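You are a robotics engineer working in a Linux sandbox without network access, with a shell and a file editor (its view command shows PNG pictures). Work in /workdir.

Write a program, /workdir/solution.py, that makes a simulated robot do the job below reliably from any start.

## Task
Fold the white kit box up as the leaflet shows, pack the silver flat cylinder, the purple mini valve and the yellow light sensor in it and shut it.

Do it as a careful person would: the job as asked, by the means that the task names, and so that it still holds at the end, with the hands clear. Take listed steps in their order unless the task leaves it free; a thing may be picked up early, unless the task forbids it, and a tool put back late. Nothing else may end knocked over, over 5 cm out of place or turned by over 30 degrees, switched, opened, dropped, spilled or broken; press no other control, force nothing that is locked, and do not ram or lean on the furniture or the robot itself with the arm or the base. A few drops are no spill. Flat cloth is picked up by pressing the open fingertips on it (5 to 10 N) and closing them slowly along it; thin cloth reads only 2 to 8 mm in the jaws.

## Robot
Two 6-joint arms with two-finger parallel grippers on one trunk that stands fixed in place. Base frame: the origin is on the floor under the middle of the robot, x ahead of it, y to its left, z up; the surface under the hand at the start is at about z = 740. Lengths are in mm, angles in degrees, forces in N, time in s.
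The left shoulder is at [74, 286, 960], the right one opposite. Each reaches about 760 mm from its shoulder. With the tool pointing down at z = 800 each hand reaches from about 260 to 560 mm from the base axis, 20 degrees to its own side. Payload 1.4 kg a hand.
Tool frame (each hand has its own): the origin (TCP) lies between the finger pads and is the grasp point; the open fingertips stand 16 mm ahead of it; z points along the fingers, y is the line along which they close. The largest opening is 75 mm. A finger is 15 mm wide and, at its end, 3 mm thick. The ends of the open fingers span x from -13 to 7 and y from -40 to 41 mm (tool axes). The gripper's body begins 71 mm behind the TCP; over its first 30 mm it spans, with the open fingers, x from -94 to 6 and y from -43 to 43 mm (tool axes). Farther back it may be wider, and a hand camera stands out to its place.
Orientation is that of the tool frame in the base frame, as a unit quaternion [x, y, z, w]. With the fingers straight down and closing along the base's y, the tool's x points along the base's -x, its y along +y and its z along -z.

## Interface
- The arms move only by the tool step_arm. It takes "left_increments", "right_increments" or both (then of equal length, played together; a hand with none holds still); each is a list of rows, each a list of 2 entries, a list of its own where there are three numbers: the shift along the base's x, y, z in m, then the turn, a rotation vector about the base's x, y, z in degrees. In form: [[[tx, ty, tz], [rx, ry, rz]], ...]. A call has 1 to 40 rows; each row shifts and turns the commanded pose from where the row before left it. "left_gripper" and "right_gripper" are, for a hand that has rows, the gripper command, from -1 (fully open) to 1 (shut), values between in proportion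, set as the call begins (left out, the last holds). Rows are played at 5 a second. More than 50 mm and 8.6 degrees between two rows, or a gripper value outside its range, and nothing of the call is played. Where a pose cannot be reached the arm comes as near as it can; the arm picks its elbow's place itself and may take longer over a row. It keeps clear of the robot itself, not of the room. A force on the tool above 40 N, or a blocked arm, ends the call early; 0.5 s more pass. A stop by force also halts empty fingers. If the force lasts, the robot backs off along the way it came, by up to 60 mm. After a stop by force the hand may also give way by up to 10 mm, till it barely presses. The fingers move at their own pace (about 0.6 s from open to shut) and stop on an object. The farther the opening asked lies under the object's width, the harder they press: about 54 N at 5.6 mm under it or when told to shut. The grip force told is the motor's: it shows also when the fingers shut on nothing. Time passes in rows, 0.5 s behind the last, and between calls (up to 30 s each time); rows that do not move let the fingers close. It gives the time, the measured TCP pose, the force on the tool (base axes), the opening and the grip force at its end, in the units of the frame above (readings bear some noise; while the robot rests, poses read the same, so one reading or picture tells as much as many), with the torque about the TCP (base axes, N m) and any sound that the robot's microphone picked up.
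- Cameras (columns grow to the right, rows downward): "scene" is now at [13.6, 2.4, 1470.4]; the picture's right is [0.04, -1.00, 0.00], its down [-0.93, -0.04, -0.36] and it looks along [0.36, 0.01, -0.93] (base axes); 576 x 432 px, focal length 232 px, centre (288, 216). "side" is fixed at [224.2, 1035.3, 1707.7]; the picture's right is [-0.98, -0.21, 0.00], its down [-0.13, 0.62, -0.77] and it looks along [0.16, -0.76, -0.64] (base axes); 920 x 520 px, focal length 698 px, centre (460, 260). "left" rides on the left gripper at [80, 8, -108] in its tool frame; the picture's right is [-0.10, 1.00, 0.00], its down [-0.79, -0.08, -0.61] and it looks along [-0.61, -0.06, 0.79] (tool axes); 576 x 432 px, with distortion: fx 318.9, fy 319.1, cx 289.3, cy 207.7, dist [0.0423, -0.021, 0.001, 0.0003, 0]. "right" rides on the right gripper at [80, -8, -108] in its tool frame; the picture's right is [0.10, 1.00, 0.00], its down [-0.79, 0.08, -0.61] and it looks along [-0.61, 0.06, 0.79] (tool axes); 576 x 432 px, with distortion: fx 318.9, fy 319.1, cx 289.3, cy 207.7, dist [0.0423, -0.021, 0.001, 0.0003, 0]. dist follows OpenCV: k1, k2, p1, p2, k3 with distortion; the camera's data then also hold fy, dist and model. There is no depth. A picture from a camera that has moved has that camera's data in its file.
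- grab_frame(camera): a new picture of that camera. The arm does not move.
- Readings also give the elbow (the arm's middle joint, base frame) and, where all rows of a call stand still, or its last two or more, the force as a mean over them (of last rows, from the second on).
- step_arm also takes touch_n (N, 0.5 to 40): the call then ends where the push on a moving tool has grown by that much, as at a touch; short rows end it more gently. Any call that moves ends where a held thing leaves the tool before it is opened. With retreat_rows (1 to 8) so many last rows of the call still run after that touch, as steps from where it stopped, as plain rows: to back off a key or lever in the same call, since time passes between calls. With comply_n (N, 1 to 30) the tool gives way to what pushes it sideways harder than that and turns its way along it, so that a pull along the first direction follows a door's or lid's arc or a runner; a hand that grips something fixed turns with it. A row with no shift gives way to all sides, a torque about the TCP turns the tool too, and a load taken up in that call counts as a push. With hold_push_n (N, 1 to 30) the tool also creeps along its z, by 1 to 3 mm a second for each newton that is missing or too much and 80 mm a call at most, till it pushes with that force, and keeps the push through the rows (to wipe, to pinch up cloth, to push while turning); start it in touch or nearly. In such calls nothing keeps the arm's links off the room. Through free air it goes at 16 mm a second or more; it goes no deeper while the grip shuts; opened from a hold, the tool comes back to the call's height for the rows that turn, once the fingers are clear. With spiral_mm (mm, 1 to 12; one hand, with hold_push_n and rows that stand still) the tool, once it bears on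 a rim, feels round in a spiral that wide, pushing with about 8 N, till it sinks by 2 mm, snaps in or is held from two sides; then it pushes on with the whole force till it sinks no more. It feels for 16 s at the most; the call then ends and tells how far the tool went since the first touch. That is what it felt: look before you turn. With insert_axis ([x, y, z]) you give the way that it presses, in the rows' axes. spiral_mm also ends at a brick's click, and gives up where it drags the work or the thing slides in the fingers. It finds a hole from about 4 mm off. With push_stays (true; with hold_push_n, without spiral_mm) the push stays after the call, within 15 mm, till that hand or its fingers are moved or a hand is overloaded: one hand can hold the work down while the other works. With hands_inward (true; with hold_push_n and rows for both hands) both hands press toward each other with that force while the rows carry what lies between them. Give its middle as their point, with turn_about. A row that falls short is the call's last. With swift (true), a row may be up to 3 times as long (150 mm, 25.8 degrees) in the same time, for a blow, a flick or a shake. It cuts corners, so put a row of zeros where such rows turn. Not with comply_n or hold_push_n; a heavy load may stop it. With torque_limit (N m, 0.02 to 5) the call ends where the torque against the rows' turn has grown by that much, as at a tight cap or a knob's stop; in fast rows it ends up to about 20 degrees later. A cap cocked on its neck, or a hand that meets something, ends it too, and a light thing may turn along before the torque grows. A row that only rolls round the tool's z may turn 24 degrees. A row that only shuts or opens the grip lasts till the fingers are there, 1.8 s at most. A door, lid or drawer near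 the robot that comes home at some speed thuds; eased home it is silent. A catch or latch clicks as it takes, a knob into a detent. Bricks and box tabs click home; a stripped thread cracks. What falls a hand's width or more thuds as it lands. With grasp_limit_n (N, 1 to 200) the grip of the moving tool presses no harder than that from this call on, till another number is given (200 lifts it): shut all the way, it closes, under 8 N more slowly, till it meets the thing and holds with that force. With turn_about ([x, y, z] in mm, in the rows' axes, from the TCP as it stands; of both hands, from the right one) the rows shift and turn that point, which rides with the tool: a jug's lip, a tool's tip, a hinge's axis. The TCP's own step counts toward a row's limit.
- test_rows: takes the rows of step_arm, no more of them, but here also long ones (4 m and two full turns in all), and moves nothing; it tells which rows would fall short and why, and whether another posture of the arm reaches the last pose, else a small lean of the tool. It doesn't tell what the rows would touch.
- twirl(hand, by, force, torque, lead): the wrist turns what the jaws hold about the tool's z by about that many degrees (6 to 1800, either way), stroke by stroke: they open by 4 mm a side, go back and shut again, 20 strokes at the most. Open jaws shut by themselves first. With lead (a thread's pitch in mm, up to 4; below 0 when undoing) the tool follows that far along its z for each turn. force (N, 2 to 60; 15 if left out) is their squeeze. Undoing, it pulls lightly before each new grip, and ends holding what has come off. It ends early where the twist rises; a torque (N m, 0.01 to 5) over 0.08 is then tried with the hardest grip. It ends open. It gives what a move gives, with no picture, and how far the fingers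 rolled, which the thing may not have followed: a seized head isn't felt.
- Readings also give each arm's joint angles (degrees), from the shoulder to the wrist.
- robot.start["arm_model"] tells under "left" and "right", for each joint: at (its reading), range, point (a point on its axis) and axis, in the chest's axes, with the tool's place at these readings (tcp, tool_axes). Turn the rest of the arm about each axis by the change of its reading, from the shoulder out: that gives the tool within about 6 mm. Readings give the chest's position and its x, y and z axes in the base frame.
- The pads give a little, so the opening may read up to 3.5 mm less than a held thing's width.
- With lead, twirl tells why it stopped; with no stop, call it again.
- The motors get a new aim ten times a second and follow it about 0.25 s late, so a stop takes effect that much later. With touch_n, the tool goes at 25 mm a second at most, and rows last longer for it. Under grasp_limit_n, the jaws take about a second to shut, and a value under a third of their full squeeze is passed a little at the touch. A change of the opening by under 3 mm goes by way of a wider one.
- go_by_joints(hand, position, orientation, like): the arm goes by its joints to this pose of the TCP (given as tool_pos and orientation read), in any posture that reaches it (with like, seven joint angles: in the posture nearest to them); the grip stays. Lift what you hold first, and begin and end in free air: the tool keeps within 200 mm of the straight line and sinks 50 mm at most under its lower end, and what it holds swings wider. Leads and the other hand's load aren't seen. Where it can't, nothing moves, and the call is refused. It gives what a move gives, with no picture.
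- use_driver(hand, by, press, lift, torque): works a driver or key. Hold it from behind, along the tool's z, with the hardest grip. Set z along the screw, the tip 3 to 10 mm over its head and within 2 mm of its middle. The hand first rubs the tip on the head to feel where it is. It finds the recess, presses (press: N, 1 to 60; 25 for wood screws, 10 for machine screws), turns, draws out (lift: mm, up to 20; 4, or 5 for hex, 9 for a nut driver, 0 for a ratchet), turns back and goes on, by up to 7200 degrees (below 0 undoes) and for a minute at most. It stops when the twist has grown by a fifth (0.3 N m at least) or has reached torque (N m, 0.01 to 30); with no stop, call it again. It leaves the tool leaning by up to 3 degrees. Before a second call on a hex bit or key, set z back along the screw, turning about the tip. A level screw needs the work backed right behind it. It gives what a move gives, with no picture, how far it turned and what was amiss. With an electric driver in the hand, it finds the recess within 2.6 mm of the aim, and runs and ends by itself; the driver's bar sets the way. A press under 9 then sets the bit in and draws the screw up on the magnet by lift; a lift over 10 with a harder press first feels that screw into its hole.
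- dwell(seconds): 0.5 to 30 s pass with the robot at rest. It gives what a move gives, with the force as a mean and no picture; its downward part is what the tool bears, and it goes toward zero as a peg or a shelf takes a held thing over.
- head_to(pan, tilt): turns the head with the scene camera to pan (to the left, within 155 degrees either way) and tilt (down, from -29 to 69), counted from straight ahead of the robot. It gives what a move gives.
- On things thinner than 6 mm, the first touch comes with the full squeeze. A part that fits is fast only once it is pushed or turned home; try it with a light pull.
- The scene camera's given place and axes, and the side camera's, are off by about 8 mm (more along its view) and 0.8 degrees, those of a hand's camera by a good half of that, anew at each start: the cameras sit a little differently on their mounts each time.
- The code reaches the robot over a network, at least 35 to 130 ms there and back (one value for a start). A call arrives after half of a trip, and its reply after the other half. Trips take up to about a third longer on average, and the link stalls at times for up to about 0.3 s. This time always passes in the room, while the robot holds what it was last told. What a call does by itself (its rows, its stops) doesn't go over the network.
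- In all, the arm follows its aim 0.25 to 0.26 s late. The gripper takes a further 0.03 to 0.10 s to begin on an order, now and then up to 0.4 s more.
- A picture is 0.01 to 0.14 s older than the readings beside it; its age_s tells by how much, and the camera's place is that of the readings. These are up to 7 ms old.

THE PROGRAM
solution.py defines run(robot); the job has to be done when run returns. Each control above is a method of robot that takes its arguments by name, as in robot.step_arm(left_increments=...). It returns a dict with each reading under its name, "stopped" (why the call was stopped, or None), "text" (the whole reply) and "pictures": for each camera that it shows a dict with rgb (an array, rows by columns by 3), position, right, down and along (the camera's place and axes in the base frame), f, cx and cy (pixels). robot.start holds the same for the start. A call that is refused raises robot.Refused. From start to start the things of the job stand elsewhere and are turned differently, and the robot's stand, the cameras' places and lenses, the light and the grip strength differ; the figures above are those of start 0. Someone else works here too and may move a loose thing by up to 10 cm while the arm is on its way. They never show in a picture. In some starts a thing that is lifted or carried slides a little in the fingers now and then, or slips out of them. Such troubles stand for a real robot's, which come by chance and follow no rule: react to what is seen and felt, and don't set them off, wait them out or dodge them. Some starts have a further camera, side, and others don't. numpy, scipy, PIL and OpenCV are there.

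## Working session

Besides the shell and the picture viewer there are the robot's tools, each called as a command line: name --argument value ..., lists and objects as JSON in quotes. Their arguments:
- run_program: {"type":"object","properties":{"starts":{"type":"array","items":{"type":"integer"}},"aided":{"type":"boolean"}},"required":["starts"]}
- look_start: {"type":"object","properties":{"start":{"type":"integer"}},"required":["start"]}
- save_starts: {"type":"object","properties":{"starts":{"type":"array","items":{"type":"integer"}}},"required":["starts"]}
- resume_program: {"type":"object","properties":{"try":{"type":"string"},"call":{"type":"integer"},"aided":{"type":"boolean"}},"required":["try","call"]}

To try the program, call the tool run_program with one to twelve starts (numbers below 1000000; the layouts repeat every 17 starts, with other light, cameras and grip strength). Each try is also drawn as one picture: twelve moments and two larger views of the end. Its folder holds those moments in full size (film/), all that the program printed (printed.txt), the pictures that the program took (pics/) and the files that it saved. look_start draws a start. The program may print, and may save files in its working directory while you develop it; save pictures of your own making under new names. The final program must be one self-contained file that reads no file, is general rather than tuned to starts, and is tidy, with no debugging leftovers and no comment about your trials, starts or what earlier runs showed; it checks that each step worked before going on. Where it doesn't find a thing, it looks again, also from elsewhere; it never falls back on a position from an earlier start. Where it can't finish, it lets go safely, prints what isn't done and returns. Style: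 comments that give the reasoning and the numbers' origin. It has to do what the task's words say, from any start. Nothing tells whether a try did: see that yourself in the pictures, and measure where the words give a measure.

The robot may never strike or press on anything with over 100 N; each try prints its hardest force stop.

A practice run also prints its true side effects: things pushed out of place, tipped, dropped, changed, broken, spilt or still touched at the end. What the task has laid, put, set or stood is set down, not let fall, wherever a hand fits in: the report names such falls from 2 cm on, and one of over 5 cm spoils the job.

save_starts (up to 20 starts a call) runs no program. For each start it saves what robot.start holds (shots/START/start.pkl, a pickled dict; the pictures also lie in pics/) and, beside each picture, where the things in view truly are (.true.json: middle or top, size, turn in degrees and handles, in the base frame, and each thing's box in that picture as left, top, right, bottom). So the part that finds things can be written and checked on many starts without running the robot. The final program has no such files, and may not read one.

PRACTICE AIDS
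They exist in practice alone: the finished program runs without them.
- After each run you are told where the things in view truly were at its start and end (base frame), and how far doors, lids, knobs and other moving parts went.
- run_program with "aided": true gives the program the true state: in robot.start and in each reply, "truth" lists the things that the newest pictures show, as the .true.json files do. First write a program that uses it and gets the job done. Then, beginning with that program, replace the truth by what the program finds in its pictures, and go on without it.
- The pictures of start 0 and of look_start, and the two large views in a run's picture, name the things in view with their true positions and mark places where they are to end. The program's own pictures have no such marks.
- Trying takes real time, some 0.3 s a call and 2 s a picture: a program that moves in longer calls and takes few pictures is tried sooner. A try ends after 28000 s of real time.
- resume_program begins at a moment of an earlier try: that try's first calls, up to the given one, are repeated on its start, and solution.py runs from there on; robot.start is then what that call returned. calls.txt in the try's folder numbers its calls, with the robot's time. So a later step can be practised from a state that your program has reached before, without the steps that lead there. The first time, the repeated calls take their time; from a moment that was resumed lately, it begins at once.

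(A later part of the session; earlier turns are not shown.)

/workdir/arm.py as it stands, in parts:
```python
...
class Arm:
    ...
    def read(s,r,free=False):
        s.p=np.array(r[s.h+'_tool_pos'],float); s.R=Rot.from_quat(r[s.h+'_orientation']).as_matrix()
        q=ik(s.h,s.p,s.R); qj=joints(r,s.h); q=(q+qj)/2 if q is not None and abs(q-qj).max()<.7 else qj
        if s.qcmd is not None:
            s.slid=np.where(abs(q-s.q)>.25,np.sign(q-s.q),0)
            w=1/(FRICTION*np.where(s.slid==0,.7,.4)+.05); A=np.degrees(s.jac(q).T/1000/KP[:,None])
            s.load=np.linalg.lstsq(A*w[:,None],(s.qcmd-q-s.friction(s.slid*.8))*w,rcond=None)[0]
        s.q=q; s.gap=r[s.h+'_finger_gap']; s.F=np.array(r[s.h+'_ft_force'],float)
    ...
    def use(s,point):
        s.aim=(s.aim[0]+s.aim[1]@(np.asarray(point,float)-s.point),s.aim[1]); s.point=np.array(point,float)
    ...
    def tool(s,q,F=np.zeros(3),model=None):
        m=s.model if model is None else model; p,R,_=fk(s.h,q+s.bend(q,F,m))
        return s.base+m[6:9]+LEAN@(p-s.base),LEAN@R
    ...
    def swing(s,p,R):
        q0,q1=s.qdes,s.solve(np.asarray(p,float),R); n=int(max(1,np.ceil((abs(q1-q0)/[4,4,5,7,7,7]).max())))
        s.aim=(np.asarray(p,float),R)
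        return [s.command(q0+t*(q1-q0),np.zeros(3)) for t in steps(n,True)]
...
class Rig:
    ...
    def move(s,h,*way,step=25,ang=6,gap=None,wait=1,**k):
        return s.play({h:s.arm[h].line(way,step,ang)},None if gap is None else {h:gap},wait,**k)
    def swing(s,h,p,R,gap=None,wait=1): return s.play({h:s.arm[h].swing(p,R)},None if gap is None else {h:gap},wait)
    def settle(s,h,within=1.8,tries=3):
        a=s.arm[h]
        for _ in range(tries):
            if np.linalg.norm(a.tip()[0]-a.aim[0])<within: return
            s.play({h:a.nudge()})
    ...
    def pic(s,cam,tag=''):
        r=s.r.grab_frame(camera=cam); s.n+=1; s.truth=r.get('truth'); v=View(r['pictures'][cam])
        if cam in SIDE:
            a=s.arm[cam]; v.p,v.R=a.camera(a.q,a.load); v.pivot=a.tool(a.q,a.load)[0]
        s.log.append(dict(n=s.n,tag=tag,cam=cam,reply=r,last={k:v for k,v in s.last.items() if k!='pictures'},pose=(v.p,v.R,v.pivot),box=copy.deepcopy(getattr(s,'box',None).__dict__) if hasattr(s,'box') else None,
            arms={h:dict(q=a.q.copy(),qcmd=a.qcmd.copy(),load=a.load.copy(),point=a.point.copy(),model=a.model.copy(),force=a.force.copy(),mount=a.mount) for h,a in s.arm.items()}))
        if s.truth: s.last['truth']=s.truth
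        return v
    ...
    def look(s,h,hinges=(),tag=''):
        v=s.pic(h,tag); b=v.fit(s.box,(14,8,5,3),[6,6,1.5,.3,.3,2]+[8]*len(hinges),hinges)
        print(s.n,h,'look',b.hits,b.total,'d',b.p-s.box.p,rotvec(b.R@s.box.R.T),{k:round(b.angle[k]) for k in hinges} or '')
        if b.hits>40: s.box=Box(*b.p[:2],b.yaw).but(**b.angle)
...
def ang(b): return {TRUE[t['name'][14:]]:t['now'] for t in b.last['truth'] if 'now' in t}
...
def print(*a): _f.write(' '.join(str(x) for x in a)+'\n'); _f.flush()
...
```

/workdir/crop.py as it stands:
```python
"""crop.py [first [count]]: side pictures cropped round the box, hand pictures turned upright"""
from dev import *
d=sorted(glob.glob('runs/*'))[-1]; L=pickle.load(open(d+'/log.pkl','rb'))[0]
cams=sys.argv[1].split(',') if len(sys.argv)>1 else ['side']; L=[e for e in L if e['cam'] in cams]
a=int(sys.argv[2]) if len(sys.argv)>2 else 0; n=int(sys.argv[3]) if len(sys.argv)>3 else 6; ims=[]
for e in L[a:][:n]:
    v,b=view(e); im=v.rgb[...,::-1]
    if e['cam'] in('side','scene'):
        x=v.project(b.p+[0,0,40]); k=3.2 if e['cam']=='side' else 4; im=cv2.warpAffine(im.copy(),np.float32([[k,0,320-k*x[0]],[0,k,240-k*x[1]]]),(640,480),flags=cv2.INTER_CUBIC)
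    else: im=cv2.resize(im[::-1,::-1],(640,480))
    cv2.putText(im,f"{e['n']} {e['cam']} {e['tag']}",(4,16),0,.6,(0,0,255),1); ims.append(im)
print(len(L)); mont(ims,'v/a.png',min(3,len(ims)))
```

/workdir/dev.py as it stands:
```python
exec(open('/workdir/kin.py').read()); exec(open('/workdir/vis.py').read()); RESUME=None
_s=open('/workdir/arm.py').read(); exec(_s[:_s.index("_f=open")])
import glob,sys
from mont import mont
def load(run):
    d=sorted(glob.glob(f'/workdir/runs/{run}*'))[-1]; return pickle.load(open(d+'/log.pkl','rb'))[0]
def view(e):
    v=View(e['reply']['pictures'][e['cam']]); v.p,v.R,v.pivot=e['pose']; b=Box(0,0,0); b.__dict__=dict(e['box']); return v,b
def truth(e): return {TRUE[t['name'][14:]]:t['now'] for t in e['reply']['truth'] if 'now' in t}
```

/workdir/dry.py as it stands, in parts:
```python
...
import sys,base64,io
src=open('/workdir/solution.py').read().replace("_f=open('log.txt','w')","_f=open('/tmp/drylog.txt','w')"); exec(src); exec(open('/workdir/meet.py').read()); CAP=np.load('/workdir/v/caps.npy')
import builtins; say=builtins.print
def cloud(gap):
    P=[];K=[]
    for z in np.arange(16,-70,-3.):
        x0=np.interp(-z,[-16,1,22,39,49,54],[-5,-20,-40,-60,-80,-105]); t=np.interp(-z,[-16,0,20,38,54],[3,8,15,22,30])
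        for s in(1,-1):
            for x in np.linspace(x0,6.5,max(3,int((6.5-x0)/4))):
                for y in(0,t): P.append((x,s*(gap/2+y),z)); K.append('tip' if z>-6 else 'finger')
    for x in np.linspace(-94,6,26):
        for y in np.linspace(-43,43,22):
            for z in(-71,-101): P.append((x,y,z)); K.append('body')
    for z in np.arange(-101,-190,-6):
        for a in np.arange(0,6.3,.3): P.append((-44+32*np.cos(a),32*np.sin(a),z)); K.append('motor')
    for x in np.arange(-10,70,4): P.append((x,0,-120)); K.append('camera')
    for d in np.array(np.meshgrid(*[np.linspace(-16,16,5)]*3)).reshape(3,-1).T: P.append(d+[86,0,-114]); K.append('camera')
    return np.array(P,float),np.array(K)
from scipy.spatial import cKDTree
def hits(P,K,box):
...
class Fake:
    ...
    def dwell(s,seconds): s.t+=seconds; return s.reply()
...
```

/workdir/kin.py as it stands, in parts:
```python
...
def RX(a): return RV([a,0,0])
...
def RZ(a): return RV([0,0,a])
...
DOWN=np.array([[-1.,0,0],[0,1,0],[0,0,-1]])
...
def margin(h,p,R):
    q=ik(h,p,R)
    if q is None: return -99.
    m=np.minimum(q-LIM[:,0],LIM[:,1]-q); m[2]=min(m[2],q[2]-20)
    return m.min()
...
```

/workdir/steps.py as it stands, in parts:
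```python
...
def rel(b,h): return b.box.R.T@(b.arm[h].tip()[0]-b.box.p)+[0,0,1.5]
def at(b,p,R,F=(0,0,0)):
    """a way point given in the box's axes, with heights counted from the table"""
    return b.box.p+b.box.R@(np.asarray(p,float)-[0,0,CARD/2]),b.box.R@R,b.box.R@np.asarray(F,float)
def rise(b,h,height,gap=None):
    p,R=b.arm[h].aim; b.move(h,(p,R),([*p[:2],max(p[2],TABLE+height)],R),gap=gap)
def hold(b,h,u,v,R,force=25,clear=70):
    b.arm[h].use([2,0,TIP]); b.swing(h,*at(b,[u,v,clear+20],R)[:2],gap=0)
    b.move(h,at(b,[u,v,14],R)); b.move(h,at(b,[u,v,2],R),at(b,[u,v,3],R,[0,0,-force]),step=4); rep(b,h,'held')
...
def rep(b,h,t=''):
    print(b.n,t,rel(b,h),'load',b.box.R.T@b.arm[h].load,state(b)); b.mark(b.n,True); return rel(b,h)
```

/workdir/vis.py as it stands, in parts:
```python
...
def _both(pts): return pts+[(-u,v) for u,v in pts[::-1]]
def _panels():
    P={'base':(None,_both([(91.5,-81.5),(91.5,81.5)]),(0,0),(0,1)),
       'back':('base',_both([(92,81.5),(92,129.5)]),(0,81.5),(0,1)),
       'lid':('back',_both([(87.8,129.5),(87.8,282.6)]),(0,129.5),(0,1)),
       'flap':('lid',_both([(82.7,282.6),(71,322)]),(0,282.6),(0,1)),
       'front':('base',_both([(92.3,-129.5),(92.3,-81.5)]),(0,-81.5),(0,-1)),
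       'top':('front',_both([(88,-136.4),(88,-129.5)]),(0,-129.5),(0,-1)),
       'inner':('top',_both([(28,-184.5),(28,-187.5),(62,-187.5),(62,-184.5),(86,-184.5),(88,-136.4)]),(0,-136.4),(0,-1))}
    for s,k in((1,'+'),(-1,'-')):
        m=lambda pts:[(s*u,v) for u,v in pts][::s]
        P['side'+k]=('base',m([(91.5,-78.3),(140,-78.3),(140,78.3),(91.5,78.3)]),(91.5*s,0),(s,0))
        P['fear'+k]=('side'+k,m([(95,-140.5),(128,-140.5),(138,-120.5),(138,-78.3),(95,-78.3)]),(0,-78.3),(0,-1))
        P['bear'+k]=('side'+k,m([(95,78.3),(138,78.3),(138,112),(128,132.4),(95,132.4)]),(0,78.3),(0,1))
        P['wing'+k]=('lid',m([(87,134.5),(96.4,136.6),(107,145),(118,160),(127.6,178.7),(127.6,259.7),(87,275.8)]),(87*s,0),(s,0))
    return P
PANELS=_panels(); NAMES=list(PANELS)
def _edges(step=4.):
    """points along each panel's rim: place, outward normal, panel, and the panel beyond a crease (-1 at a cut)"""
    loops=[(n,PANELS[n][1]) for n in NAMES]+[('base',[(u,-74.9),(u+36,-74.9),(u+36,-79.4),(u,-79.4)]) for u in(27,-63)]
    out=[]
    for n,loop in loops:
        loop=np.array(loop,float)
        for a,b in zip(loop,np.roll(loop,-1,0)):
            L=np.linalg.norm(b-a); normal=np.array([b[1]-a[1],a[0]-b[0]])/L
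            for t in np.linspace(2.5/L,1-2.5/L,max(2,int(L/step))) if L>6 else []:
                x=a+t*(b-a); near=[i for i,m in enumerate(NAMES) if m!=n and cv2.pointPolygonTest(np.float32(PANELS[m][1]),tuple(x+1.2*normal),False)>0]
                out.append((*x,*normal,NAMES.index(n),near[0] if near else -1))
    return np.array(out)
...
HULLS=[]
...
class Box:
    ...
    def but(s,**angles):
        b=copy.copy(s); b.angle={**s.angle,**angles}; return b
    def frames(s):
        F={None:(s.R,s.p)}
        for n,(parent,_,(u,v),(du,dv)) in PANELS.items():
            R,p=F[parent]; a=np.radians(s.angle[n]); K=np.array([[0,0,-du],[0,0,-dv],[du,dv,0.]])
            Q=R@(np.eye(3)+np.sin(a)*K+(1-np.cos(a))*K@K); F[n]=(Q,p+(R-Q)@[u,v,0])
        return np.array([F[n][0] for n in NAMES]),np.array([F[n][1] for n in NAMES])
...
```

View /workdir/v/a.png

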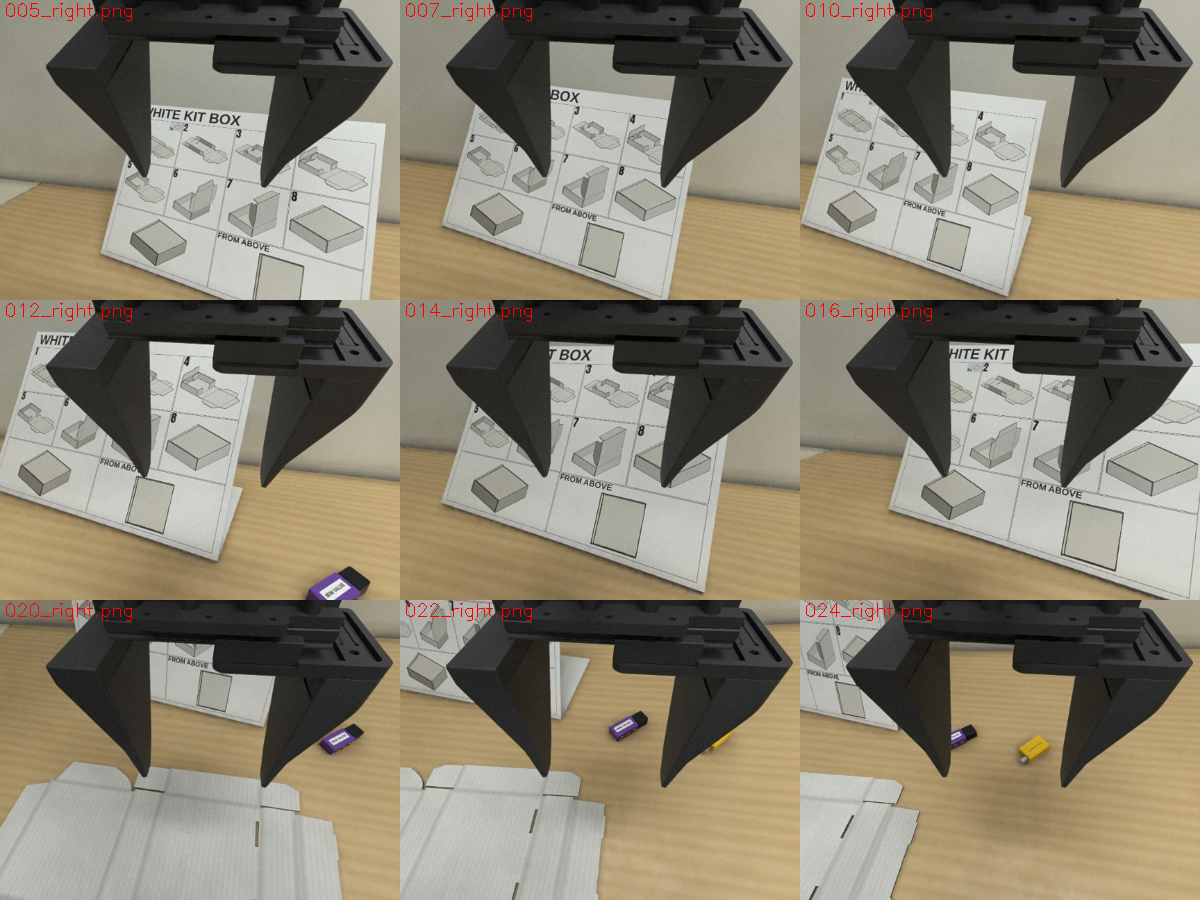

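```bash
cd /workdir && python3 - <<'E'
from dev import *
import json
rows={}
for f in glob.glob('shots/*/pics/*scene*.true.json'):
    T=json.load(open(f)); T=T if isinstance(T,list) else T.get('things',T); t={x['name']:x for x in T}; B=t['white kit box']; R=RZ(B['yaw'])
    for k,x in t.items():
        if 'pivot' in x: rows.setdefault(k,[]).append(R.T@(np.array(x['pivot'])-B['centre']))
for k,r in rows.items(): print(k[14:],len(r),np.round(np.mean(r,0),2).tolist())
E
python3 - <<'E'
s=open('/workdir/vis.py').read()
a=s.index("    P={'base'"); b=s.index("    return P")
s=s[:a]+'''    P={'base':(None,_both([(91.5,-81.5),(91.5,81.5)]),(0,0),(0,1)),
       'back':('base',_both([(92,81.5),(92,129.7)]),(0,81.5),(0,1)),
       'lid':('back',_both([(87.8,129.7),(87.8,282.5)]),(0,129.7),(0,1)),
       'flap':('lid',_both([(83,282.5),(71,323.5)]),(0,282.5),(0,1)),
       'front':('base',_both([(92.3,-129.6),(92.3,-81.5)]),(0,-81.5),(0,-1)),
       'top':('front',_both([(88,-136.3),(88,-129.6)]),(0,-129.6),(0,-1)),
       'inner':('top',_both([(28,-182.8),(30,-185.8),(60,-185.8),(62,-182.8),(86,-182.8),(88,-136.3)]),(0,-136.3),(0,-1))}
    for s,k in((1,'+'),(-1,'-')):
        m=lambda pts:[(s*u,v) for u,v in pts][::s]
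        P['side'+k]=('base',m([(91.5,-78.2),(140,-78.2),(140,78.2),(91.5,78.2)]),(91.5*s,0),(s,0))
        P['fear'+k]=('side'+k,m([(95,-138.7),(128,-138.7),(138,-118.7),(138,-78.2),(95,-78.2)]),(0,-78.2),(0,-1))
        P['bear'+k]=('side'+k,m([(95,78.2),(138,78.2),(138,113.7),(128,134.1),(95,134.1)]),(0,78.2),(0,1))
        P['wing'+k]=('lid',m([(87,136.2),(96.4,138.3),(107,146.7),(118,161.7),(127.6,180.4),(127.6,261.4),(87,277.5)]),(87*s,0),(s,0))
'''+s[b:]
s=s.replace("[(u,-74.9),(u+36,-74.9),(u+36,-79.4),(u,-79.4)]","[(u,-73.2),(u+36,-73.2),(u+36,-77.7),(u,-77.7)]")
open('/workdir/vis.py','w').write(s)
E
cat meet.py; cat > t.py <<'E'
from dev import *
exec(open('meet.py').read()); CAP=np.load('v/caps.npy')
d=open('dry.py').read(); exec(d[d.index('def cloud'):d.index('from scipy.spatial import cKD')])
P,K=cloud(3)
def grip(b,s,skew,r=31,depth=13):
    R,p=b.frames(); i=NAMES.index('wing'+'+-'[s<0]); k=np.radians(skew)
    z=np.array([-s*np.sin(k),-np.cos(k),0]); x=np.array([-s*np.cos(k),np.sin(k),0]); T=R[i]@np.c_[x,np.cross(z,x),z]
    return p[i]+R[i]@[s*(87+r),277.5-.4*r-depth,0]-T@[0,0,16],T
def clear(b,p,T):
    R,q=b.frames(); out=[]
    for n in('lid','flap'):
        i=NAMES.index(n); X=(P@T.T+p-q[i])@R[i]; m=(X[:,:2]@HULLS[i][0].T-HULLS[i][1]).max(1)<0
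        out.append(X[m,2].min()-1.5 if m.any() else 99)
    return np.round(out)
for skew in(0,15,30):
    print('skew',skew,[ (t,clear(b:=Box(363,-55,0).but(**{'wing+':t}),*grip(b,1,skew)).tolist()) for t in(140,150,155,160)])
    for yc in(-55,-120):
      for beta in(40,55,75):
        print(yc,beta,*[[int(margin('left',*grip(Box(363,yc,0).but(**{'back':beta,'wing'+'+-'[s<0]:t}),s,skew))) for t in(0,20,50,90,130,145,160)] for s in(1,-1)])
E
python3 t.py
```

```text
left side 16 [-91.49, -0.16, 0.0]
left back ear 14 [-116.27, 78.23, 0.0]
left front ear 16 [-116.37, -78.34, 0.0]
left lid wing 13 [-86.72, 206.36, 0.0]
back wall 16 [0.12, 81.52, 0.0]
front wall 13 [-0.18, -81.62, 0.0]
wall top 15 [0.03, -129.58, 0.0]
inner wall 15 [0.05, -136.49, 0.0]
lid 16 [-0.02, 129.45, 0.0]
right side 11 [91.73, -0.02, 0.0]
right back ear 13 [116.25, 78.23, 0.0]
lid flap 10 [-0.24, 282.64, 0.0]
right lid wing 12 [87.01, 206.14, 0.0]
right front ear 7 [116.28, -78.15, 0.0]
def links(h,q):
    s=SIDE[h]; R=np.eye(3); p=np.array([60.,300*s,960]); F=[]
    for a,ang,off in (([0,0,-s],q[0],[20,0,0]),([0,1,0],q[1],[0,0,264]),([0,1,0],q[2]-90,[245,0,60]),([0,1,0],q[3],[74,0,0]),([0,0,s],q[4]-90,[0,0,0]),([-s,0,0],q[5],[166.3,0,-44])):
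        R=R@RV(np.array(a)*ang); F.append(np.c_[R,p]); p=p+R@off
    return np.array(F)
LINK=np.array([1,2,2,3,3,4,5,5,5,5]); CAPN='upper elbow fore wrist housing roll body camera finger+ finger-'.split()
CAP0=np.array([[0,0,0,0,0,264,45],[0,0,0,40,0,60,50],[40,0,60,245,0,60,35],[0,0,0,74,0,0,30],[74,0,0,74,0,60,32],[0,0,0,60,0,0,30],[80,-20,0,80,20,0,35],[70,0,-40,58,0,-124,15],[95,30,0,175,36,-42,8],[95,-30,0,175,-36,-42,8]],float)
def segdist(a,b,c,d):
    u,v,w=b-a,d-c,a-c; dot=lambda x,y:(x*y).sum(-1)
    A,B,C,D,E=dot(u,u)+1e-9,dot(u,v),dot(v,v)+1e-9,dot(u,w),dot(v,w)
    s=np.clip((B*E-C*D)/(A*C-B*B+1e-9),0,1); t=np.clip((B*s+E)/C,0,1); s=np.clip((B*t-D)/A,0,1)
    return np.linalg.norm(w+s[...,None]*u-t[...,None]*v,axis=-1)
def gaps(Fl,Fr,C):
    def ends(F,s):
        F=F[...,LINK,:,:]; M=np.array([1,1,1])
        return [np.einsum('...kij,kj->...ki',F[...,:3],C[:,i:i+3]*M)+F[...,3] for i in(0,3)]
    a,b=ends(Fl,1); c,d=ends(Fr,-1)
    return segdist(a[...,:,None,:],b[...,:,None,:],c[...,None,:,:],d[...,None,:,:])-C[:,6][:,None]-C[:,6][None]
skew 0 [(140, [3.0, -9.0]), (150, [-2.0, -16.0]), (155, [-4.0, -19.0]), (160, [-7.0, -22.0])]
-55 40 [31, 31, 35, 38, -1, -18, -36] [-60, -30, 8, 33, 38, 38, 38]
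-55 55 [26, 25, 27, 34, 10, -5, -22] [-30, -4, 28, 46, 48, 48, 48]
-55 75 [2, -99, 0, 14, 23, 8, -8] [-8, 13, 36, 33, 31, 31, 32]
-120 40 [38, 39, 39, 40, 13, -2, -19] [-25, 0, 21, 33, 42, 41, 40]
-120 55 [29, 28, 30, 37, 21, 5, -11] [-12, 10, 41, 52, 54, 54, 54]
-120 75 [-99, -99, -99, -99, 19, 15, 0] [0, 20, 35, 31, 29, 29, 30]
skew 15 [(140, [9.0, 2.0]), (150, [3.0, -7.0]), (155, [-0.0, -12.0]), (160, [-3.0, -16.0])]
-55 40 [-99, -9, 11, 37, 12, -1, -16] [-32, -2, 18, 39, 38, 34, 31]
-55 55 [-99, -99, -2, 25, 20, 5, -10] [-12, 12, 36, 40, 30, 28, 28]
-55 75 [-99, -99, -99, -99, 26, 15, -1] [1, 24, 32, 19, 12, 11, 13]
-120 40 [-99, -3, 15, 41, 23, 10, -3] [-4, 6, 23, 44, 47, 44, 41]
-120 55 [-99, -99, -99, 22, 28, 14, 0] [1, 23, 45, 41, 32, 31, 32]
-120 75 [-99, -99, -99, -99, 18, 21, 5] [7, 29, 28, 12, 5, 6, 9]
skew 30 [(140, [11.0, 13.0]), (150, [6.0, 2.0]), (155, [3.0, -5.0]), (160, [-1.0, -13.0])]
-55 40 [-99, -99, -99, 30, 22, 10, -3] [-13, -2, 19, 43, 24, 18, 12]
-55 55 [-99, -99, -99, 13, 28, 14, -1] [2, 17, 39, 29, 14, 10, 8]
-55 75 [-99, -99, -99, -99, 26, 21, 4] [10, 34, 26, 3, -9, -9, -7]
-120 40 [-99, -99, -99, 29, 31, 19, 6] [-9, 5, 28, 46, 27, 22, 18]
-120 55 [-99, -99, -99, 3, 35, 21, 7] [11, 27, 50, 27, 12, 9, 9]
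-120 75 [-99, -99, -99, -99, 15, 27, 10] [14, 37, 19, -10, -99, -99, -19]
```

```bash
cd /workdir
cat >> steps.py <<'E'
def spot(b,name,uvw,**angles):
    R,p=b.box.but(**angles).frames(); i=NAMES.index(name); return p[i]+R[i]@np.asarray(uvw,float),R[i]
def raise_lid(b):
    h='left'; G=24; U=0; b.arm[h].use([1,G/2,TIP]); O=np.zeros(3)
    to=lambda p,F=(0,0,0),lean=45:at(b,O+p,RX(-lean)@DOWN,F)
    b.swing(h,*to([U,335,90])[:2],gap=G); b.look(h,tag='lid'); b.move(h,to([U,335,22])); b.settle(h); rep(b,h,'over')
    b.move(h,to([U,333,1]),to([U,333,2],[0,0,-4]),step=5); rep(b,h,'down')
    b.move(h,to([U,323,2],[0,-3,-3]),to([U,323,2],[0,-6,-2]),step=4); O[:]=(rep(b,h,'push')-[U,323.5,0])*[1,1,0]
    def arc(a,f,g,under=0,lean=45):
        t=np.radians(a); d,n=np.array([0,np.cos(t),np.sin(t)]),np.array([0,-np.sin(t),np.cos(t)])
        return to([U,81.5,1.5]+242*d+RX(-lean)@[0,0,-under],g*n-f*d,lean)
    b.move(h,arc(2,6,.5),arc(5,6,1),step=5); rep(b,h,'b5')
    b.move(h,arc(12,5,1),arc(20,4,1,3),arc(30,2,1,9),arc(40,0,1,16,42),step=12); b.box=b.box.but(back=40); rep(b,h,'b40')
    b.move(h,*[arc(a,0,1,18,82-a*.92) for a in(50,60,70,80,90,97)],step=15); b.box=b.box.but(back=90); rep(b,h,'b90')
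    b.dwell(5)
    b.move(h,*[arc(a,0,0,18,82-a*.92) for a in(85,75,65,55,48)],step=20); b.box=b.box.but(back=53); rep(b,h,'back')
    b.move(h,arc(48,0,0,-30,38))
def fold_wing(b,s,peak=152,skew=0):
    h='left'; name='wing'+'+-'[s<0]; b.arm[h].use([0,0,TIP]); k=np.radians(skew); r=32; back=b.box.angle['back']
    z=np.array([-s*np.sin(k),-np.cos(k),0]); x=np.array([-s*np.cos(k),np.sin(k),0]); T=np.c_[x,np.cross(z,x),z]
    def to(e,off=0,turn=None):
        p,_=spot(b,name,[s*(87+r),277.5-.4*r-13+off,0],**{name:e,'back':back}); return p,spot(b,name,[0,0,0],**{name:e if turn is None else turn,'back':back})[1]@T
    def fits(e): p,R=to(0,45,e); return margin(h,p-R@[0,0,TIP],R)>6
    e1=next(e for e in np.arange(0,60,3) if fits(e))
    b.swing(h,*to(0,55,e1),gap=40); b.pic(h,name); b.move(h,to(0,25,e1)); b.settle(h); b.move(h,to(0,0,e1),step=10); rep(b,h,f'astride {e1:.0f}')
    b.move(h,to(e1),gap=0,wait=7,grasp_limit_n=40); rep(b,h,f'pinch {b.arm[h].gap}')
    b.move(h,*[to(e) for e in np.linspace(e1,90,8)[1:]],ang=7); b.box=b.box.but(**{name:90}); rep(b,h,'e90')
    b.move(h,*[to(e) for e in np.linspace(90,peak,6)[1:]],ang=7); b.box=b.box.but(**{name:peak}); rep(b,h,'peak')
    b.dwell(20); rep(b,h,'held')
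    b.move(h,*[to(e) for e in np.linspace(peak,90,6)[1:]],ang=7); b.box=b.box.but(**{name:90}); rep(b,h,'back')
    b.move(h,to(90),gap=25,wait=3); b.move(h,to(90,80)); rep(b,h,'up')
def fold_flap(b,peak=105):
    h='left'; b.arm[h].use([0,0,TIP]); back=b.box.angle['back']; T=np.array([[-1,0,0],[0,0,-1],[0,-1,0.]])
    def to(e,back,off=0): p,R=spot(b,'flap',[0,323.5-24+off,0],flap=e,back=back); return p,R@T
    b.swing(h,*to(0,back,55),gap=40); b.pic(h,'flap'); b.move(h,to(0,back,35)); b.settle(h); b.move(h,to(0,back),step=10); rep(b,h,'astride')
    b.move(h,to(0,back),gap=0,wait=7,grasp_limit_n=40); rep(b,h,f'pinch {b.arm[h].gap}')
    b.move(h,*[to(e,back+(20-back)*e/peak) for e in np.linspace(0,peak,10)[1:]],ang=7); b.box=b.box.but(back=20,flap=peak); rep(b,h,'peak')
    b.move(h,*[to(e,a) for e,a in zip(np.linspace(peak,57,5),np.linspace(20,40,5))][1:],ang=7); b.box=b.box.but(back=40,flap=57); rep(b,h,'back')
    b.move(h,to(57,40),gap=30,wait=3); b.move(h,to(57,40,50)); rep(b,h,'up')
E
cat > e.py <<'E'
def main(b):
    b.box=b.box.but(front=90,top=82,inner=98,**{k:90 for k in NAMES if k[:4] in('side','fear','bear')})
    rise(b,'left',100); b.swing('left',*at(b,[0,250,130],RX(-45)@DOWN)[:2]); rep(b,'left','start')
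    hold(b,'right',0,-20,tool(90,20),20)
    raise_lid(b); fold_wing(b,1); fold_wing(b,-1,skew=15); fold_flap(b); b.pic('side')
E
./mk 042 209; for p in "369 -82 2" "400 -100 20" "420 -130 25"; do echo "== $p"; python3 dry.py $p | cut -c1-150; done
```

```text
== 369 -82 2
start        joint  32  arms  40  hands  51  plate 130  table 117  far 385 
held         joint  33  arms 176  hands 193  plate 130  table  24  far 385 
over         joint  31  arms 220  hands 260  plate  98  table  24  far 435 
down         joint  45  arms 279  hands 272  plate  98  table  11  far 445 
push         joint  40  arms 246  hands 263  plate 102  table  11  far 445 
b5           joint  38  arms 235  hands 256  plate 100  table  24  far 435 
b40          joint  34  arms 195  hands 188  plate 100  table  24  far 374 
END ('unreachable', 'left', array([385.9,  13.4, 973.6]), array([36. , 47.5, 39.2, 90.7, 85.3, 38.1]))
time 31
== 400 -100 20
start        joint  32  arms  40  hands  51  plate  79  table 117  far 373 
held         joint  32  arms 176  hands 192  plate  79  table  24  far 429 
over         joint  30  arms 207  hands 260  plate   0! table  24  far 429 
down         joint  30  arms 265  hands 272  plate   0! table  11  far 429 
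push         joint  30  arms 245  hands 263  plate   2! table  11  far 429 
b5           joint  31  arms 232  hands 256  plate  11! table  24  far 429 
b40          joint  32  arms 188  hands 188  plate  18  table  24  far 429 
END ('unreachable', 'left', array([387.1, -10.1, 973.6]), array([37.5, 47.5, 39.2, 89.4, 86.7, 57.7]))
time 32
== 420 -130 25
start        joint  32  arms  40  hands  51  plate  75  table 117  far 373 
held         joint  22  arms 170  hands 192  plate  75  table  24  far 461 
over         joint  21  arms 206  hands 260  plate   0! table  24  far 461 
down         joint  21  arms 266  hands 272  plate   0! table  11  far 461 
push         joint  23  arms 241  hands 263  plate   0! table  11  far 461 
b5           joint  23  arms 225  hands 256  plate  11! table  24  far 461 
b40          joint  23  arms 185  hands 188  plate  15  table  24  far 461 
END ('unreachable', 'left', array([399.2, -43.2, 973.4]), None)
time 31runs/042_start9
```

```bash
cd /workdir && python3 - <<'E'
s=open('steps.py').read()
s=s.replace("h='left'; G=24; U=0;","h='left'; G=24; U=30;").replace("arc(a,0,1,18,82-a*.92)","arc(a,0,1,18,54-a*.33)").replace("arc(a,0,0,18,82-a*.92)","arc(a,0,0,18,54-a*.33)").replace("(50,60,70,80,90,97)","(50,60,70,80,90)")
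open('steps.py','w').write(s)
E
./mk 042 209; for p in "369 -82 2" "400 -100 15" "410 -130 20"; do echo "== $p"; python3 dry.py $p | cut -c1-150 | tail -n +7; done
```

```text
== 369 -82 2
b40          joint  31  arms 191  hands 188  plate 131  table  24  far 404 
b90          joint   8  arms  36  hands  70  plate 131  table  24  far 372 
back         joint  11  arms  49  hands 172  plate 131  table  24  far 392 
astride 0    joint  11  arms 150  hands 144  plate 131  table  24  far 501 
pinch 0.0    joint  24  arms 150  hands 154  plate 131  table  24  far 496 
e90          joint  22  arms 127  hands 123  plate 131  table  24  far 380 
END ('unreachable', 'left', array([441.6,  97.8, 893.6]), array([  19.7,   20.6,  105. ,   39.5,   55.7, -119.3]))
time 58
== 400 -100 15
b40          joint  39  arms 196  hands 188  plate  76  table  24  far 417 
b90          joint  15  arms  27  hands  71  plate 154  table  24  far 417 
back         joint  18  arms  41  hands 172  plate 158  table  24  far 417 
astride 0    joint  32  arms 160  hands 144  plate 158  table  24  far 465 
pinch 0.0    joint  39  arms 160  hands 154  plate 158  table  24  far 463 
e90          joint  39  arms 138  hands 123  plate 158  table  24  far 417 
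peak         joint   7  arms 117  hands 122  plate 158  table  24  far 417  l:finger/flap l:finger/lid
back         joint  14  arms 115  hands 123  plate 158  table  24  far 417 
up           joint  30  arms 140  hands 118  plate 158  table  24  far 417 
astride 0    joint  13  arms 118  hands 145  plate   0! table  24  far 417 
pinch 0.0    joint  16  arms 147  hands 155  plate  10! table  24  far 417 
e90          joint  23  arms  68  hands 122  plate  25  table  24  far 417 
peak         joint  38  arms  71  hands 122  plate 118  table  24  far 417  l:finger/flap
back         joint  38  arms  73  hands 122  plate 123  table  24  far 417 
up           joint  28  arms  73  hands 117  plate 112  table  24  far 417 
astride      joint  29  arms 131  hands 159  plate 127  table  24  far 417 
pinch 0.0    joint  39  arms 167  hands 169  plate 141  table  24  far 417  l:finger/flap
peak         joint  -2! arms  75  hands 113  plate 114  table  24  far 417  l:body/lid l:body/wing+
back         joint   1! arms  90  hands 169  plate 122  table  24  far 417 
up           joint   1! arms 154  hands 158  plate 158  table  24  far 417 
time 152
== 410 -130 20
b40          joint  28  arms 192  hands 188  plate  60  table  24  far 439 
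b90          joint  14  arms  28  hands  70  plate 142  table  24  far 439 
back         joint  19  arms  42  hands 172  plate 151  table  24  far 439 
astride 0    joint  28  arms 172  hands 144  plate 170  table  24  far 447 
pinch 0.0    joint  28  arms 172  hands 154  plate 170  table  24  far 446 
e90          joint  28  arms 145  hands 123  plate 170  table  24  far 439 
peak         joint  18  arms 115  hands 122  plate 167  table  24  far 439  l:finger/flap l:finger/lid
back         joint  25  arms 114  hands 123  plate 170  table  24  far 439 
up           joint  28  arms 141  hands 118  plate 170  table  24  far 439 
astride 0    joint  25  arms 113  hands 145  plate   4! table  24  far 439 
pinch 0.0    joint  25  arms 140  hands 155  plate  15  table  24  far 439 
e90          joint  28  arms  57  hands 122  plate  24  table  24  far 439 
peak         joint  28  arms  58  hands 122  plate 112  table  24  far 439  l:finger/flap
back         joint  28  arms  63  hands 122  plate 116  table  24  far 439 
up           joint  28  arms  63  hands 117  plate 111  table  24  far 439 
astride      joint  28  arms 118  hands 159  plate 128  table  24  far 439 
pinch 0.0    joint  28  arms 164  hands 169  plate 133  table  24  far 439  l:finger/flap
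END ('unreachable', 'left', array([341.4, 104.8, 831.3]), array([ 37.1,  57.9,  62.1,  91. , 107.8,  61.8]))
time 141runs/042_start9
```

```bash
cd /workdir && python3 - <<'E'
s=open('steps.py').read()
s=s.replace("back+(20-back)*e/peak","back+(12-back)*e/peak").replace("but(back=20,flap=peak)","but(back=12,flap=peak)").replace("np.linspace(20,40,5)","np.linspace(12,35,5)").replace("but(back=40,flap=57)","but(back=35,flap=57)").replace("to(57,40","to(57,35")
s+='''def shift_box(b,x,y,yaw):
    h='right'; b.arm[h].use([1,0,TIP]); to=lambda z:at(b,[-10,-78,z],DOWN)
    b.move(h,to(70),gap=30); b.move(h,to(26)); b.move(h,to(26),gap=0,wait=7,grasp_limit_n=25); rep(b,h,'pinch')
    b.box=Box(x,y,yaw).but(**b.box.angle); b.move(h,to(26),step=12,ang=3); b.settle(h); rep(b,h,'shifted')
    b.move(h,to(26),gap=30,wait=3); b.move(h,to(85))
'''
open('steps.py','w').write(s)
E
cat > e.py <<'E'
def main(b):
    b.box=b.box.but(front=90,top=82,inner=98,**{k:90 for k in NAMES if k[:4] in('side','fear','bear')})
    rise(b,'left',100); b.swing('left',*at(b,[0,250,130],RX(-45)@DOWN)[:2]); rep(b,'left','start')
    shift_box(b,400,-105,16)
    hold(b,'right',0,-30,tool(90,20),20)
    raise_lid(b); b.pic('side'); fold_wing(b,1); fold_wing(b,-1); b.pic('side'); fold_flap(b); b.pic('side')
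E
./mk 042 209; python3 dry.py | cut -c1-150
```

```text
start        joint  32  arms  40  hands  51  plate 126  table 117  far 380 
pinch        joint  36  arms 243  hands 281  plate  91  table  50  far 412  r:finger/front r:finger/inner r:finger/top
shifted      joint  39  arms 249  hands 305  plate 107  table  50  far 473  r:finger/front r:finger/inner r:finger/top
held         joint  30  arms 212  hands 225  plate 126  table  24  far 477 
over         joint  35  arms 236  hands 270  plate  55  table  24  far 422 
down         joint  35  arms 281  hands 282  plate  55  table  11  far 422 
push         joint  35  arms 254  hands 272  plate  58  table  11  far 422 
b5           joint  35  arms 242  hands 265  plate  65  table  24  far 422 
b40          joint  35  arms 203  hands 198  plate  70  table  24  far 422 
b90          joint  15  arms  36  hands  80  plate 151  table  24  far 422 
back         joint  19  arms  50  hands 181  plate 158  table  24  far 422 
astride 0    joint  34  arms 172  hands 152  plate 161  table  24  far 459 
pinch 0.0    joint  35  arms 172  hands 162  plate 161  table  24  far 458 
e90          joint  35  arms 151  hands 131  plate 161  table  24  far 422 
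peak         joint   9  arms 125  hands 132  plate 161  table  24  far 422  l:finger/flap l:finger/lid
back         joint  16  arms 123  hands 131  plate 161  table  24  far 422 
up           joint  32  arms 151  hands 127  plate 161  table  24  far 422 
astride 0    joint   4! arms 142  hands 152  plate  17  table  24  far 422 
pinch 0.0    joint   8  arms 149  hands 162  plate  28  table  24  far 422 
e90          joint  15  arms 111  hands 132  plate  41  table  24  far 422 
peak         joint  35  arms 119  hands 132  plate  75  table  24  far 422  l:finger/flap l:finger/lid
back         joint  35  arms 117  hands 132  plate  80  table  24  far 422 
up           joint  35  arms 117  hands 127  plate  99  table  24  far 422 
astride      joint  35  arms 169  hands 168  plate 125  table  24  far 422 
pinch 0.0    joint  35  arms 174  hands 178  plate 139  table  24  far 422  l:finger/flap
peak         joint  13  arms 113  hands 138  plate  98  table  24  far 422  l:body/lid l:body/wing+ l:camera/flap l:camera/lid l:motor/flap l:motor/li
back         joint  15  arms 127  hands 187  plate 104  table  24  far 422 
up           joint  11  arms 184  hands 177  plate 154  table  24  far 422 
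time 163runs/042_start9
```

resume_program --try "042_start9" --call 209 --aided true

```text
start 9: the program ran to its end; ended at 711 s after 70 calls; force stops 0; side effects: kit box is still touched; picture: runs/043_start9/film.png
truly, at the start (base frame, mm): white kit box middle [349.0, -75.0, 741.0], turned 2.0 degrees; silver flat cylinder middle [301.0, 320.0, 749.0], turned -109.0 degrees; white kit box inside top [349.0, -74.0, 743.0], turned 2.0 degrees; purple mini valve middle [376.0, -560.0, 749.0], turned -61.0 degrees; yellow light sensor middle [538.0, -286.0, 749.0], turned 55.0 degrees; white kit box inner wall middle [354.0, -235.0, 741.0], turned to 0.0 degrees (shut 90.0, open 0.0); white kit box left back ear middle [230.0, 26.0, 741.0], turned to 0.0 degrees (shut 90.0, open 0.0); white kit box wall top middle [353.0, -209.0, 741.0], turned to -0.0 degrees (shut 90.0, open 0.0); white kit box front wall middle [352.0, -181.0, 741.0], turned to -0.0 degrees (shut 90.0, open 0.0); white kit box back wall middle [346.0, 30.0, 741.0], turned to -0.0 degrees (shut 90.0, open 0.0); white kit box left lid wing middle [237.0, 131.0, 741.0], turned to 0.0 degrees (shut 90.0, open 0.0); white kit box left side middle [233.0, -79.0, 741.0], turned to 0.0 degrees (shut 90.0, open 0.0); white kit box left front ear middle [237.0, -186.0, 741.0], turned to -0.0 degrees (shut 90.0, open 0.0); white kit box lid middle [343.0, 131.0, 741.0], turned to 0.0 degrees (shut 90.0, open 0.0); white kit box right front ear middle [468.0, -179.0, 741.0], turned to -0.0 degrees (shut 90.0, open 0.0); white kit box right back ear middle [461.0, 33.0, 741.0], turned to 0.0 degrees (shut 90.0, open 0.0)
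truly, at the end (base frame, mm): white kit box middle [406.0, -99.0, 741.0], turned 16.0 degrees; silver flat cylinder middle [301.0, 320.0, 749.0], turned -109.0 degrees; white kit box inside top [405.0, -97.0, 743.0], turned 16.0 degrees; purple mini valve middle [376.0, -560.0, 749.0], turned -61.0 degrees; yellow light sensor middle [538.0, -286.0, 749.0], turned 55.0 degrees; white kit box inner wall middle [427.0, -171.0, 767.0], turned to 97.6 degrees (shut 90.0, open 0.0); white kit box front wall middle [429.0, -177.0, 766.0], turned to 89.5 degrees (shut 90.0, open 0.0); white kit box wall top middle [428.0, -174.0, 790.0], turned to 81.4 degrees (shut 90.0, open 0.0); white kit box right front ear middle [488.0, -156.0, 766.0], turned to 89.6 degrees (shut 90.0, open 0.0); white kit box left side middle [318.0, -125.0, 766.0], turned to 89.4 degrees (shut 90.0, open 0.0); white kit box right side middle [494.0, -73.0, 766.0], turned to 88.8 degrees (shut 90.0, open 0.0); white kit box left back ear middle [321.0, -40.0, 766.0], turned to 85.7 degrees (shut 90.0, open 0.0); white kit box right back ear middle [445.0, 2.0, 766.0], turned to 74.4 degrees (shut 90.0, open 0.0); white kit box back wall middle [376.0, 3.0, 741.0], turned to 0.0 degrees (shut 90.0, open 0.0); white kit box lid flap middle [322.0, 186.0, 784.0], turned to 0.9 degrees (shut 90.0, open 0.0); white kit box lid middle [348.0, 97.0, 760.0], turned to 14.2 degrees (shut 90.0, open 0.0)
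truly, parts that move: white kit box inner wall turns from 90 (shut) to 0 (open) degrees: 0 at the start, 0 to 109.1 on the way, 97.6 at the end; white kit box left back ear turns from 90 (shut) to 0 (open) degrees: 0 at the start, 0 to 85.9 on the way, 85.7 at the end; white kit box wall top turns from 90 (shut) to 0 (open) degrees: -0 at the start, -0 to 82 on the way, 81.4 at the end; white kit box front wall turns from 90 (shut) to 0 (open) degrees: -0 at the start, -0 to 89.9 on the way, 89.5 at the end; white kit box back wall turns from 90 (shut) to 0 (open) degrees: -0 at the start, -0.2 to 0.4 on the way, 0 at the end; white kit box left lid wing turns from 90 (shut) to 0 (open) degrees: 0 at the start, 0 to 1 on the way, 0.9 at the end; white kit box left side turns from 90 (shut) to 0 (open) degrees: 0 at the start, 0 to 89.7 on the way, 89.4 at the end; white kit box left front ear turns from 90 (shut) to 0 (open) degrees: -0 at the start, -0 to 89.6 on the way, 89.6 at the end
```

```bash
cd /workdir && ./lg; python3 crop.py side,left 1 6
```

```text
211 start [-2 248 128] F[0 1 2] box [370, -82, 741] 2.0 fear+=90 fear-=90 front=90 inner=98 side+=89 side-=90 top=81 wing+=1 wing-=1
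214 pinch [-10 -79 24] F[-1 0 -6] box [370, -81, 741] 2.0 bear-=86 inner=99 top=82
218 shifted [-11 -77 24] F[0 0 0] box [405, -99, 742] 16.0 
223 held [-3 -31 4] F[0 0 -22] box [405, -99, 741] 16.0 bear+=74 inner=98 top=81
225 left look 82 237 d [5.3 4.8 1. ] [0. -0.2 0.4] 
229 over [26 334 22] F[0 1 1] 
230 down [23 334 3] F[1 0 -4] 
231 push [27 322 3] F[0 -5 -1] 
232 b5 [28 321 23] F[0 -6 1] lid=3
233 b40 [26 254 151] F[0 -2 -1] flap=6 lid=46
234 b90 [26 65 227] F[0 0 0] lid=14
236 back [25 229 166] F[1 1 3] flap=1
245 astride 0 [118 181 138] F[0 0 0] 
246 pinch 0 [117 182 136] F[0 0 -1] box [406, -99, 741] 16.0 
247 e90 [83 156 156] F[0 1 2] 
248 peak [56 171 145] F[-1 2 6] 
249 held [56 171 145] F[-1 3 5] 
250 back [85 156 153] F[0 2 4] 
252 up [85 204 218] F[0 1 4] 
259 astride 0 [-121 187 130] F[0 1 2] 
260 pinch 0 [-121 186 130] F[1 -2 -4] 
261 e90 [-88 157 152] F[0 2 4] 
262 peak [-62 172 142] F[1 0 1] 
263 held [-62 172 140] F[1 1 3] 
264 back [-88 158 158] F[1 -2 -2] 
266 up [-88 205 220] F[0 2 4] 
273 astride [-2 212 174] F[0 0 0] 
274 pinch 0 [-2 211 172] F[0 0 -1] 
275 peak [-1 269 57] F[0 0 0] 
276 back [-2 245 134] F[0 0 1] 
278 up [-2 244 183] F[0 0 1] side-=89

7
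```

View /workdir/v/a.png

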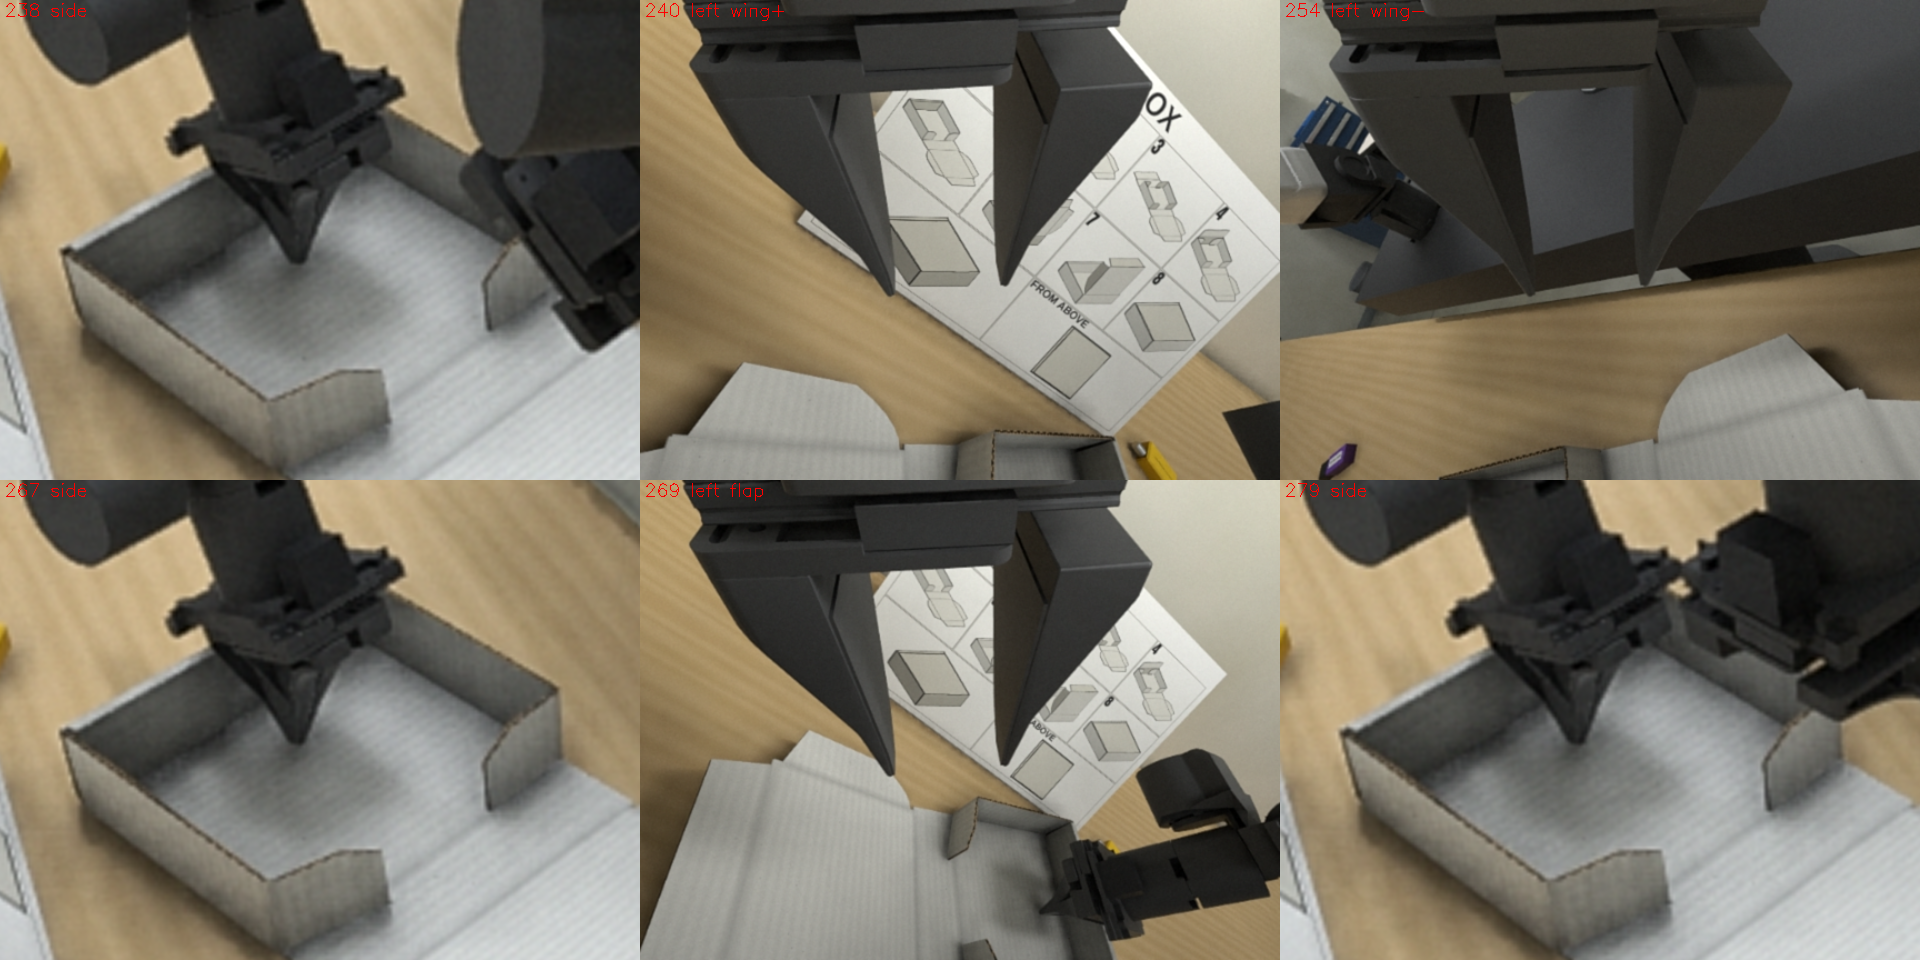

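```bash
cd /workdir && cat > e.py <<'E'
def main(b):
    h='left'; U=30; O=(rel(b,h)-[U,323.5,0])*[1,1,0]
    to=lambda p,F=(0,0,0),lean=45:at(b,O+p,RX(-lean)@DOWN,F)
    def arc(a,f,g,under=0,lean=45):
        t=np.radians(a); d,n=np.array([0,np.cos(t),np.sin(t)]),np.array([0,-np.sin(t),np.cos(t)])
        return to([U,81.5,1.5]+242*d+RX(-lean)@[0,0,-under],g*n-f*d,lean)
    b.pic('side')
    for w in (arc(2,6,.5),arc(5,6,1),arc(9,4,1),arc(14,2,1,5),arc(20,0,1,15),arc(28,0,1,25),arc(36,0,1,30),arc(45,0,1,30,40)):
        b.move(h,w,step=8); b.pic('side'); a=ang(b); t={x['name']:x for x in b.last['truth']}
        print(b.n,rel(b,h),b.box.R.T@b.arm[h].load,[a.get(k) for k in('back','lid','flap','bear+','bear-')],t['white kit box']['centre'],t['white kit box']['tilt'],t.get('white kit box lid flap',{}).get('centre'))
E
./mk 043 231
```

```text
runs/043_start9
```

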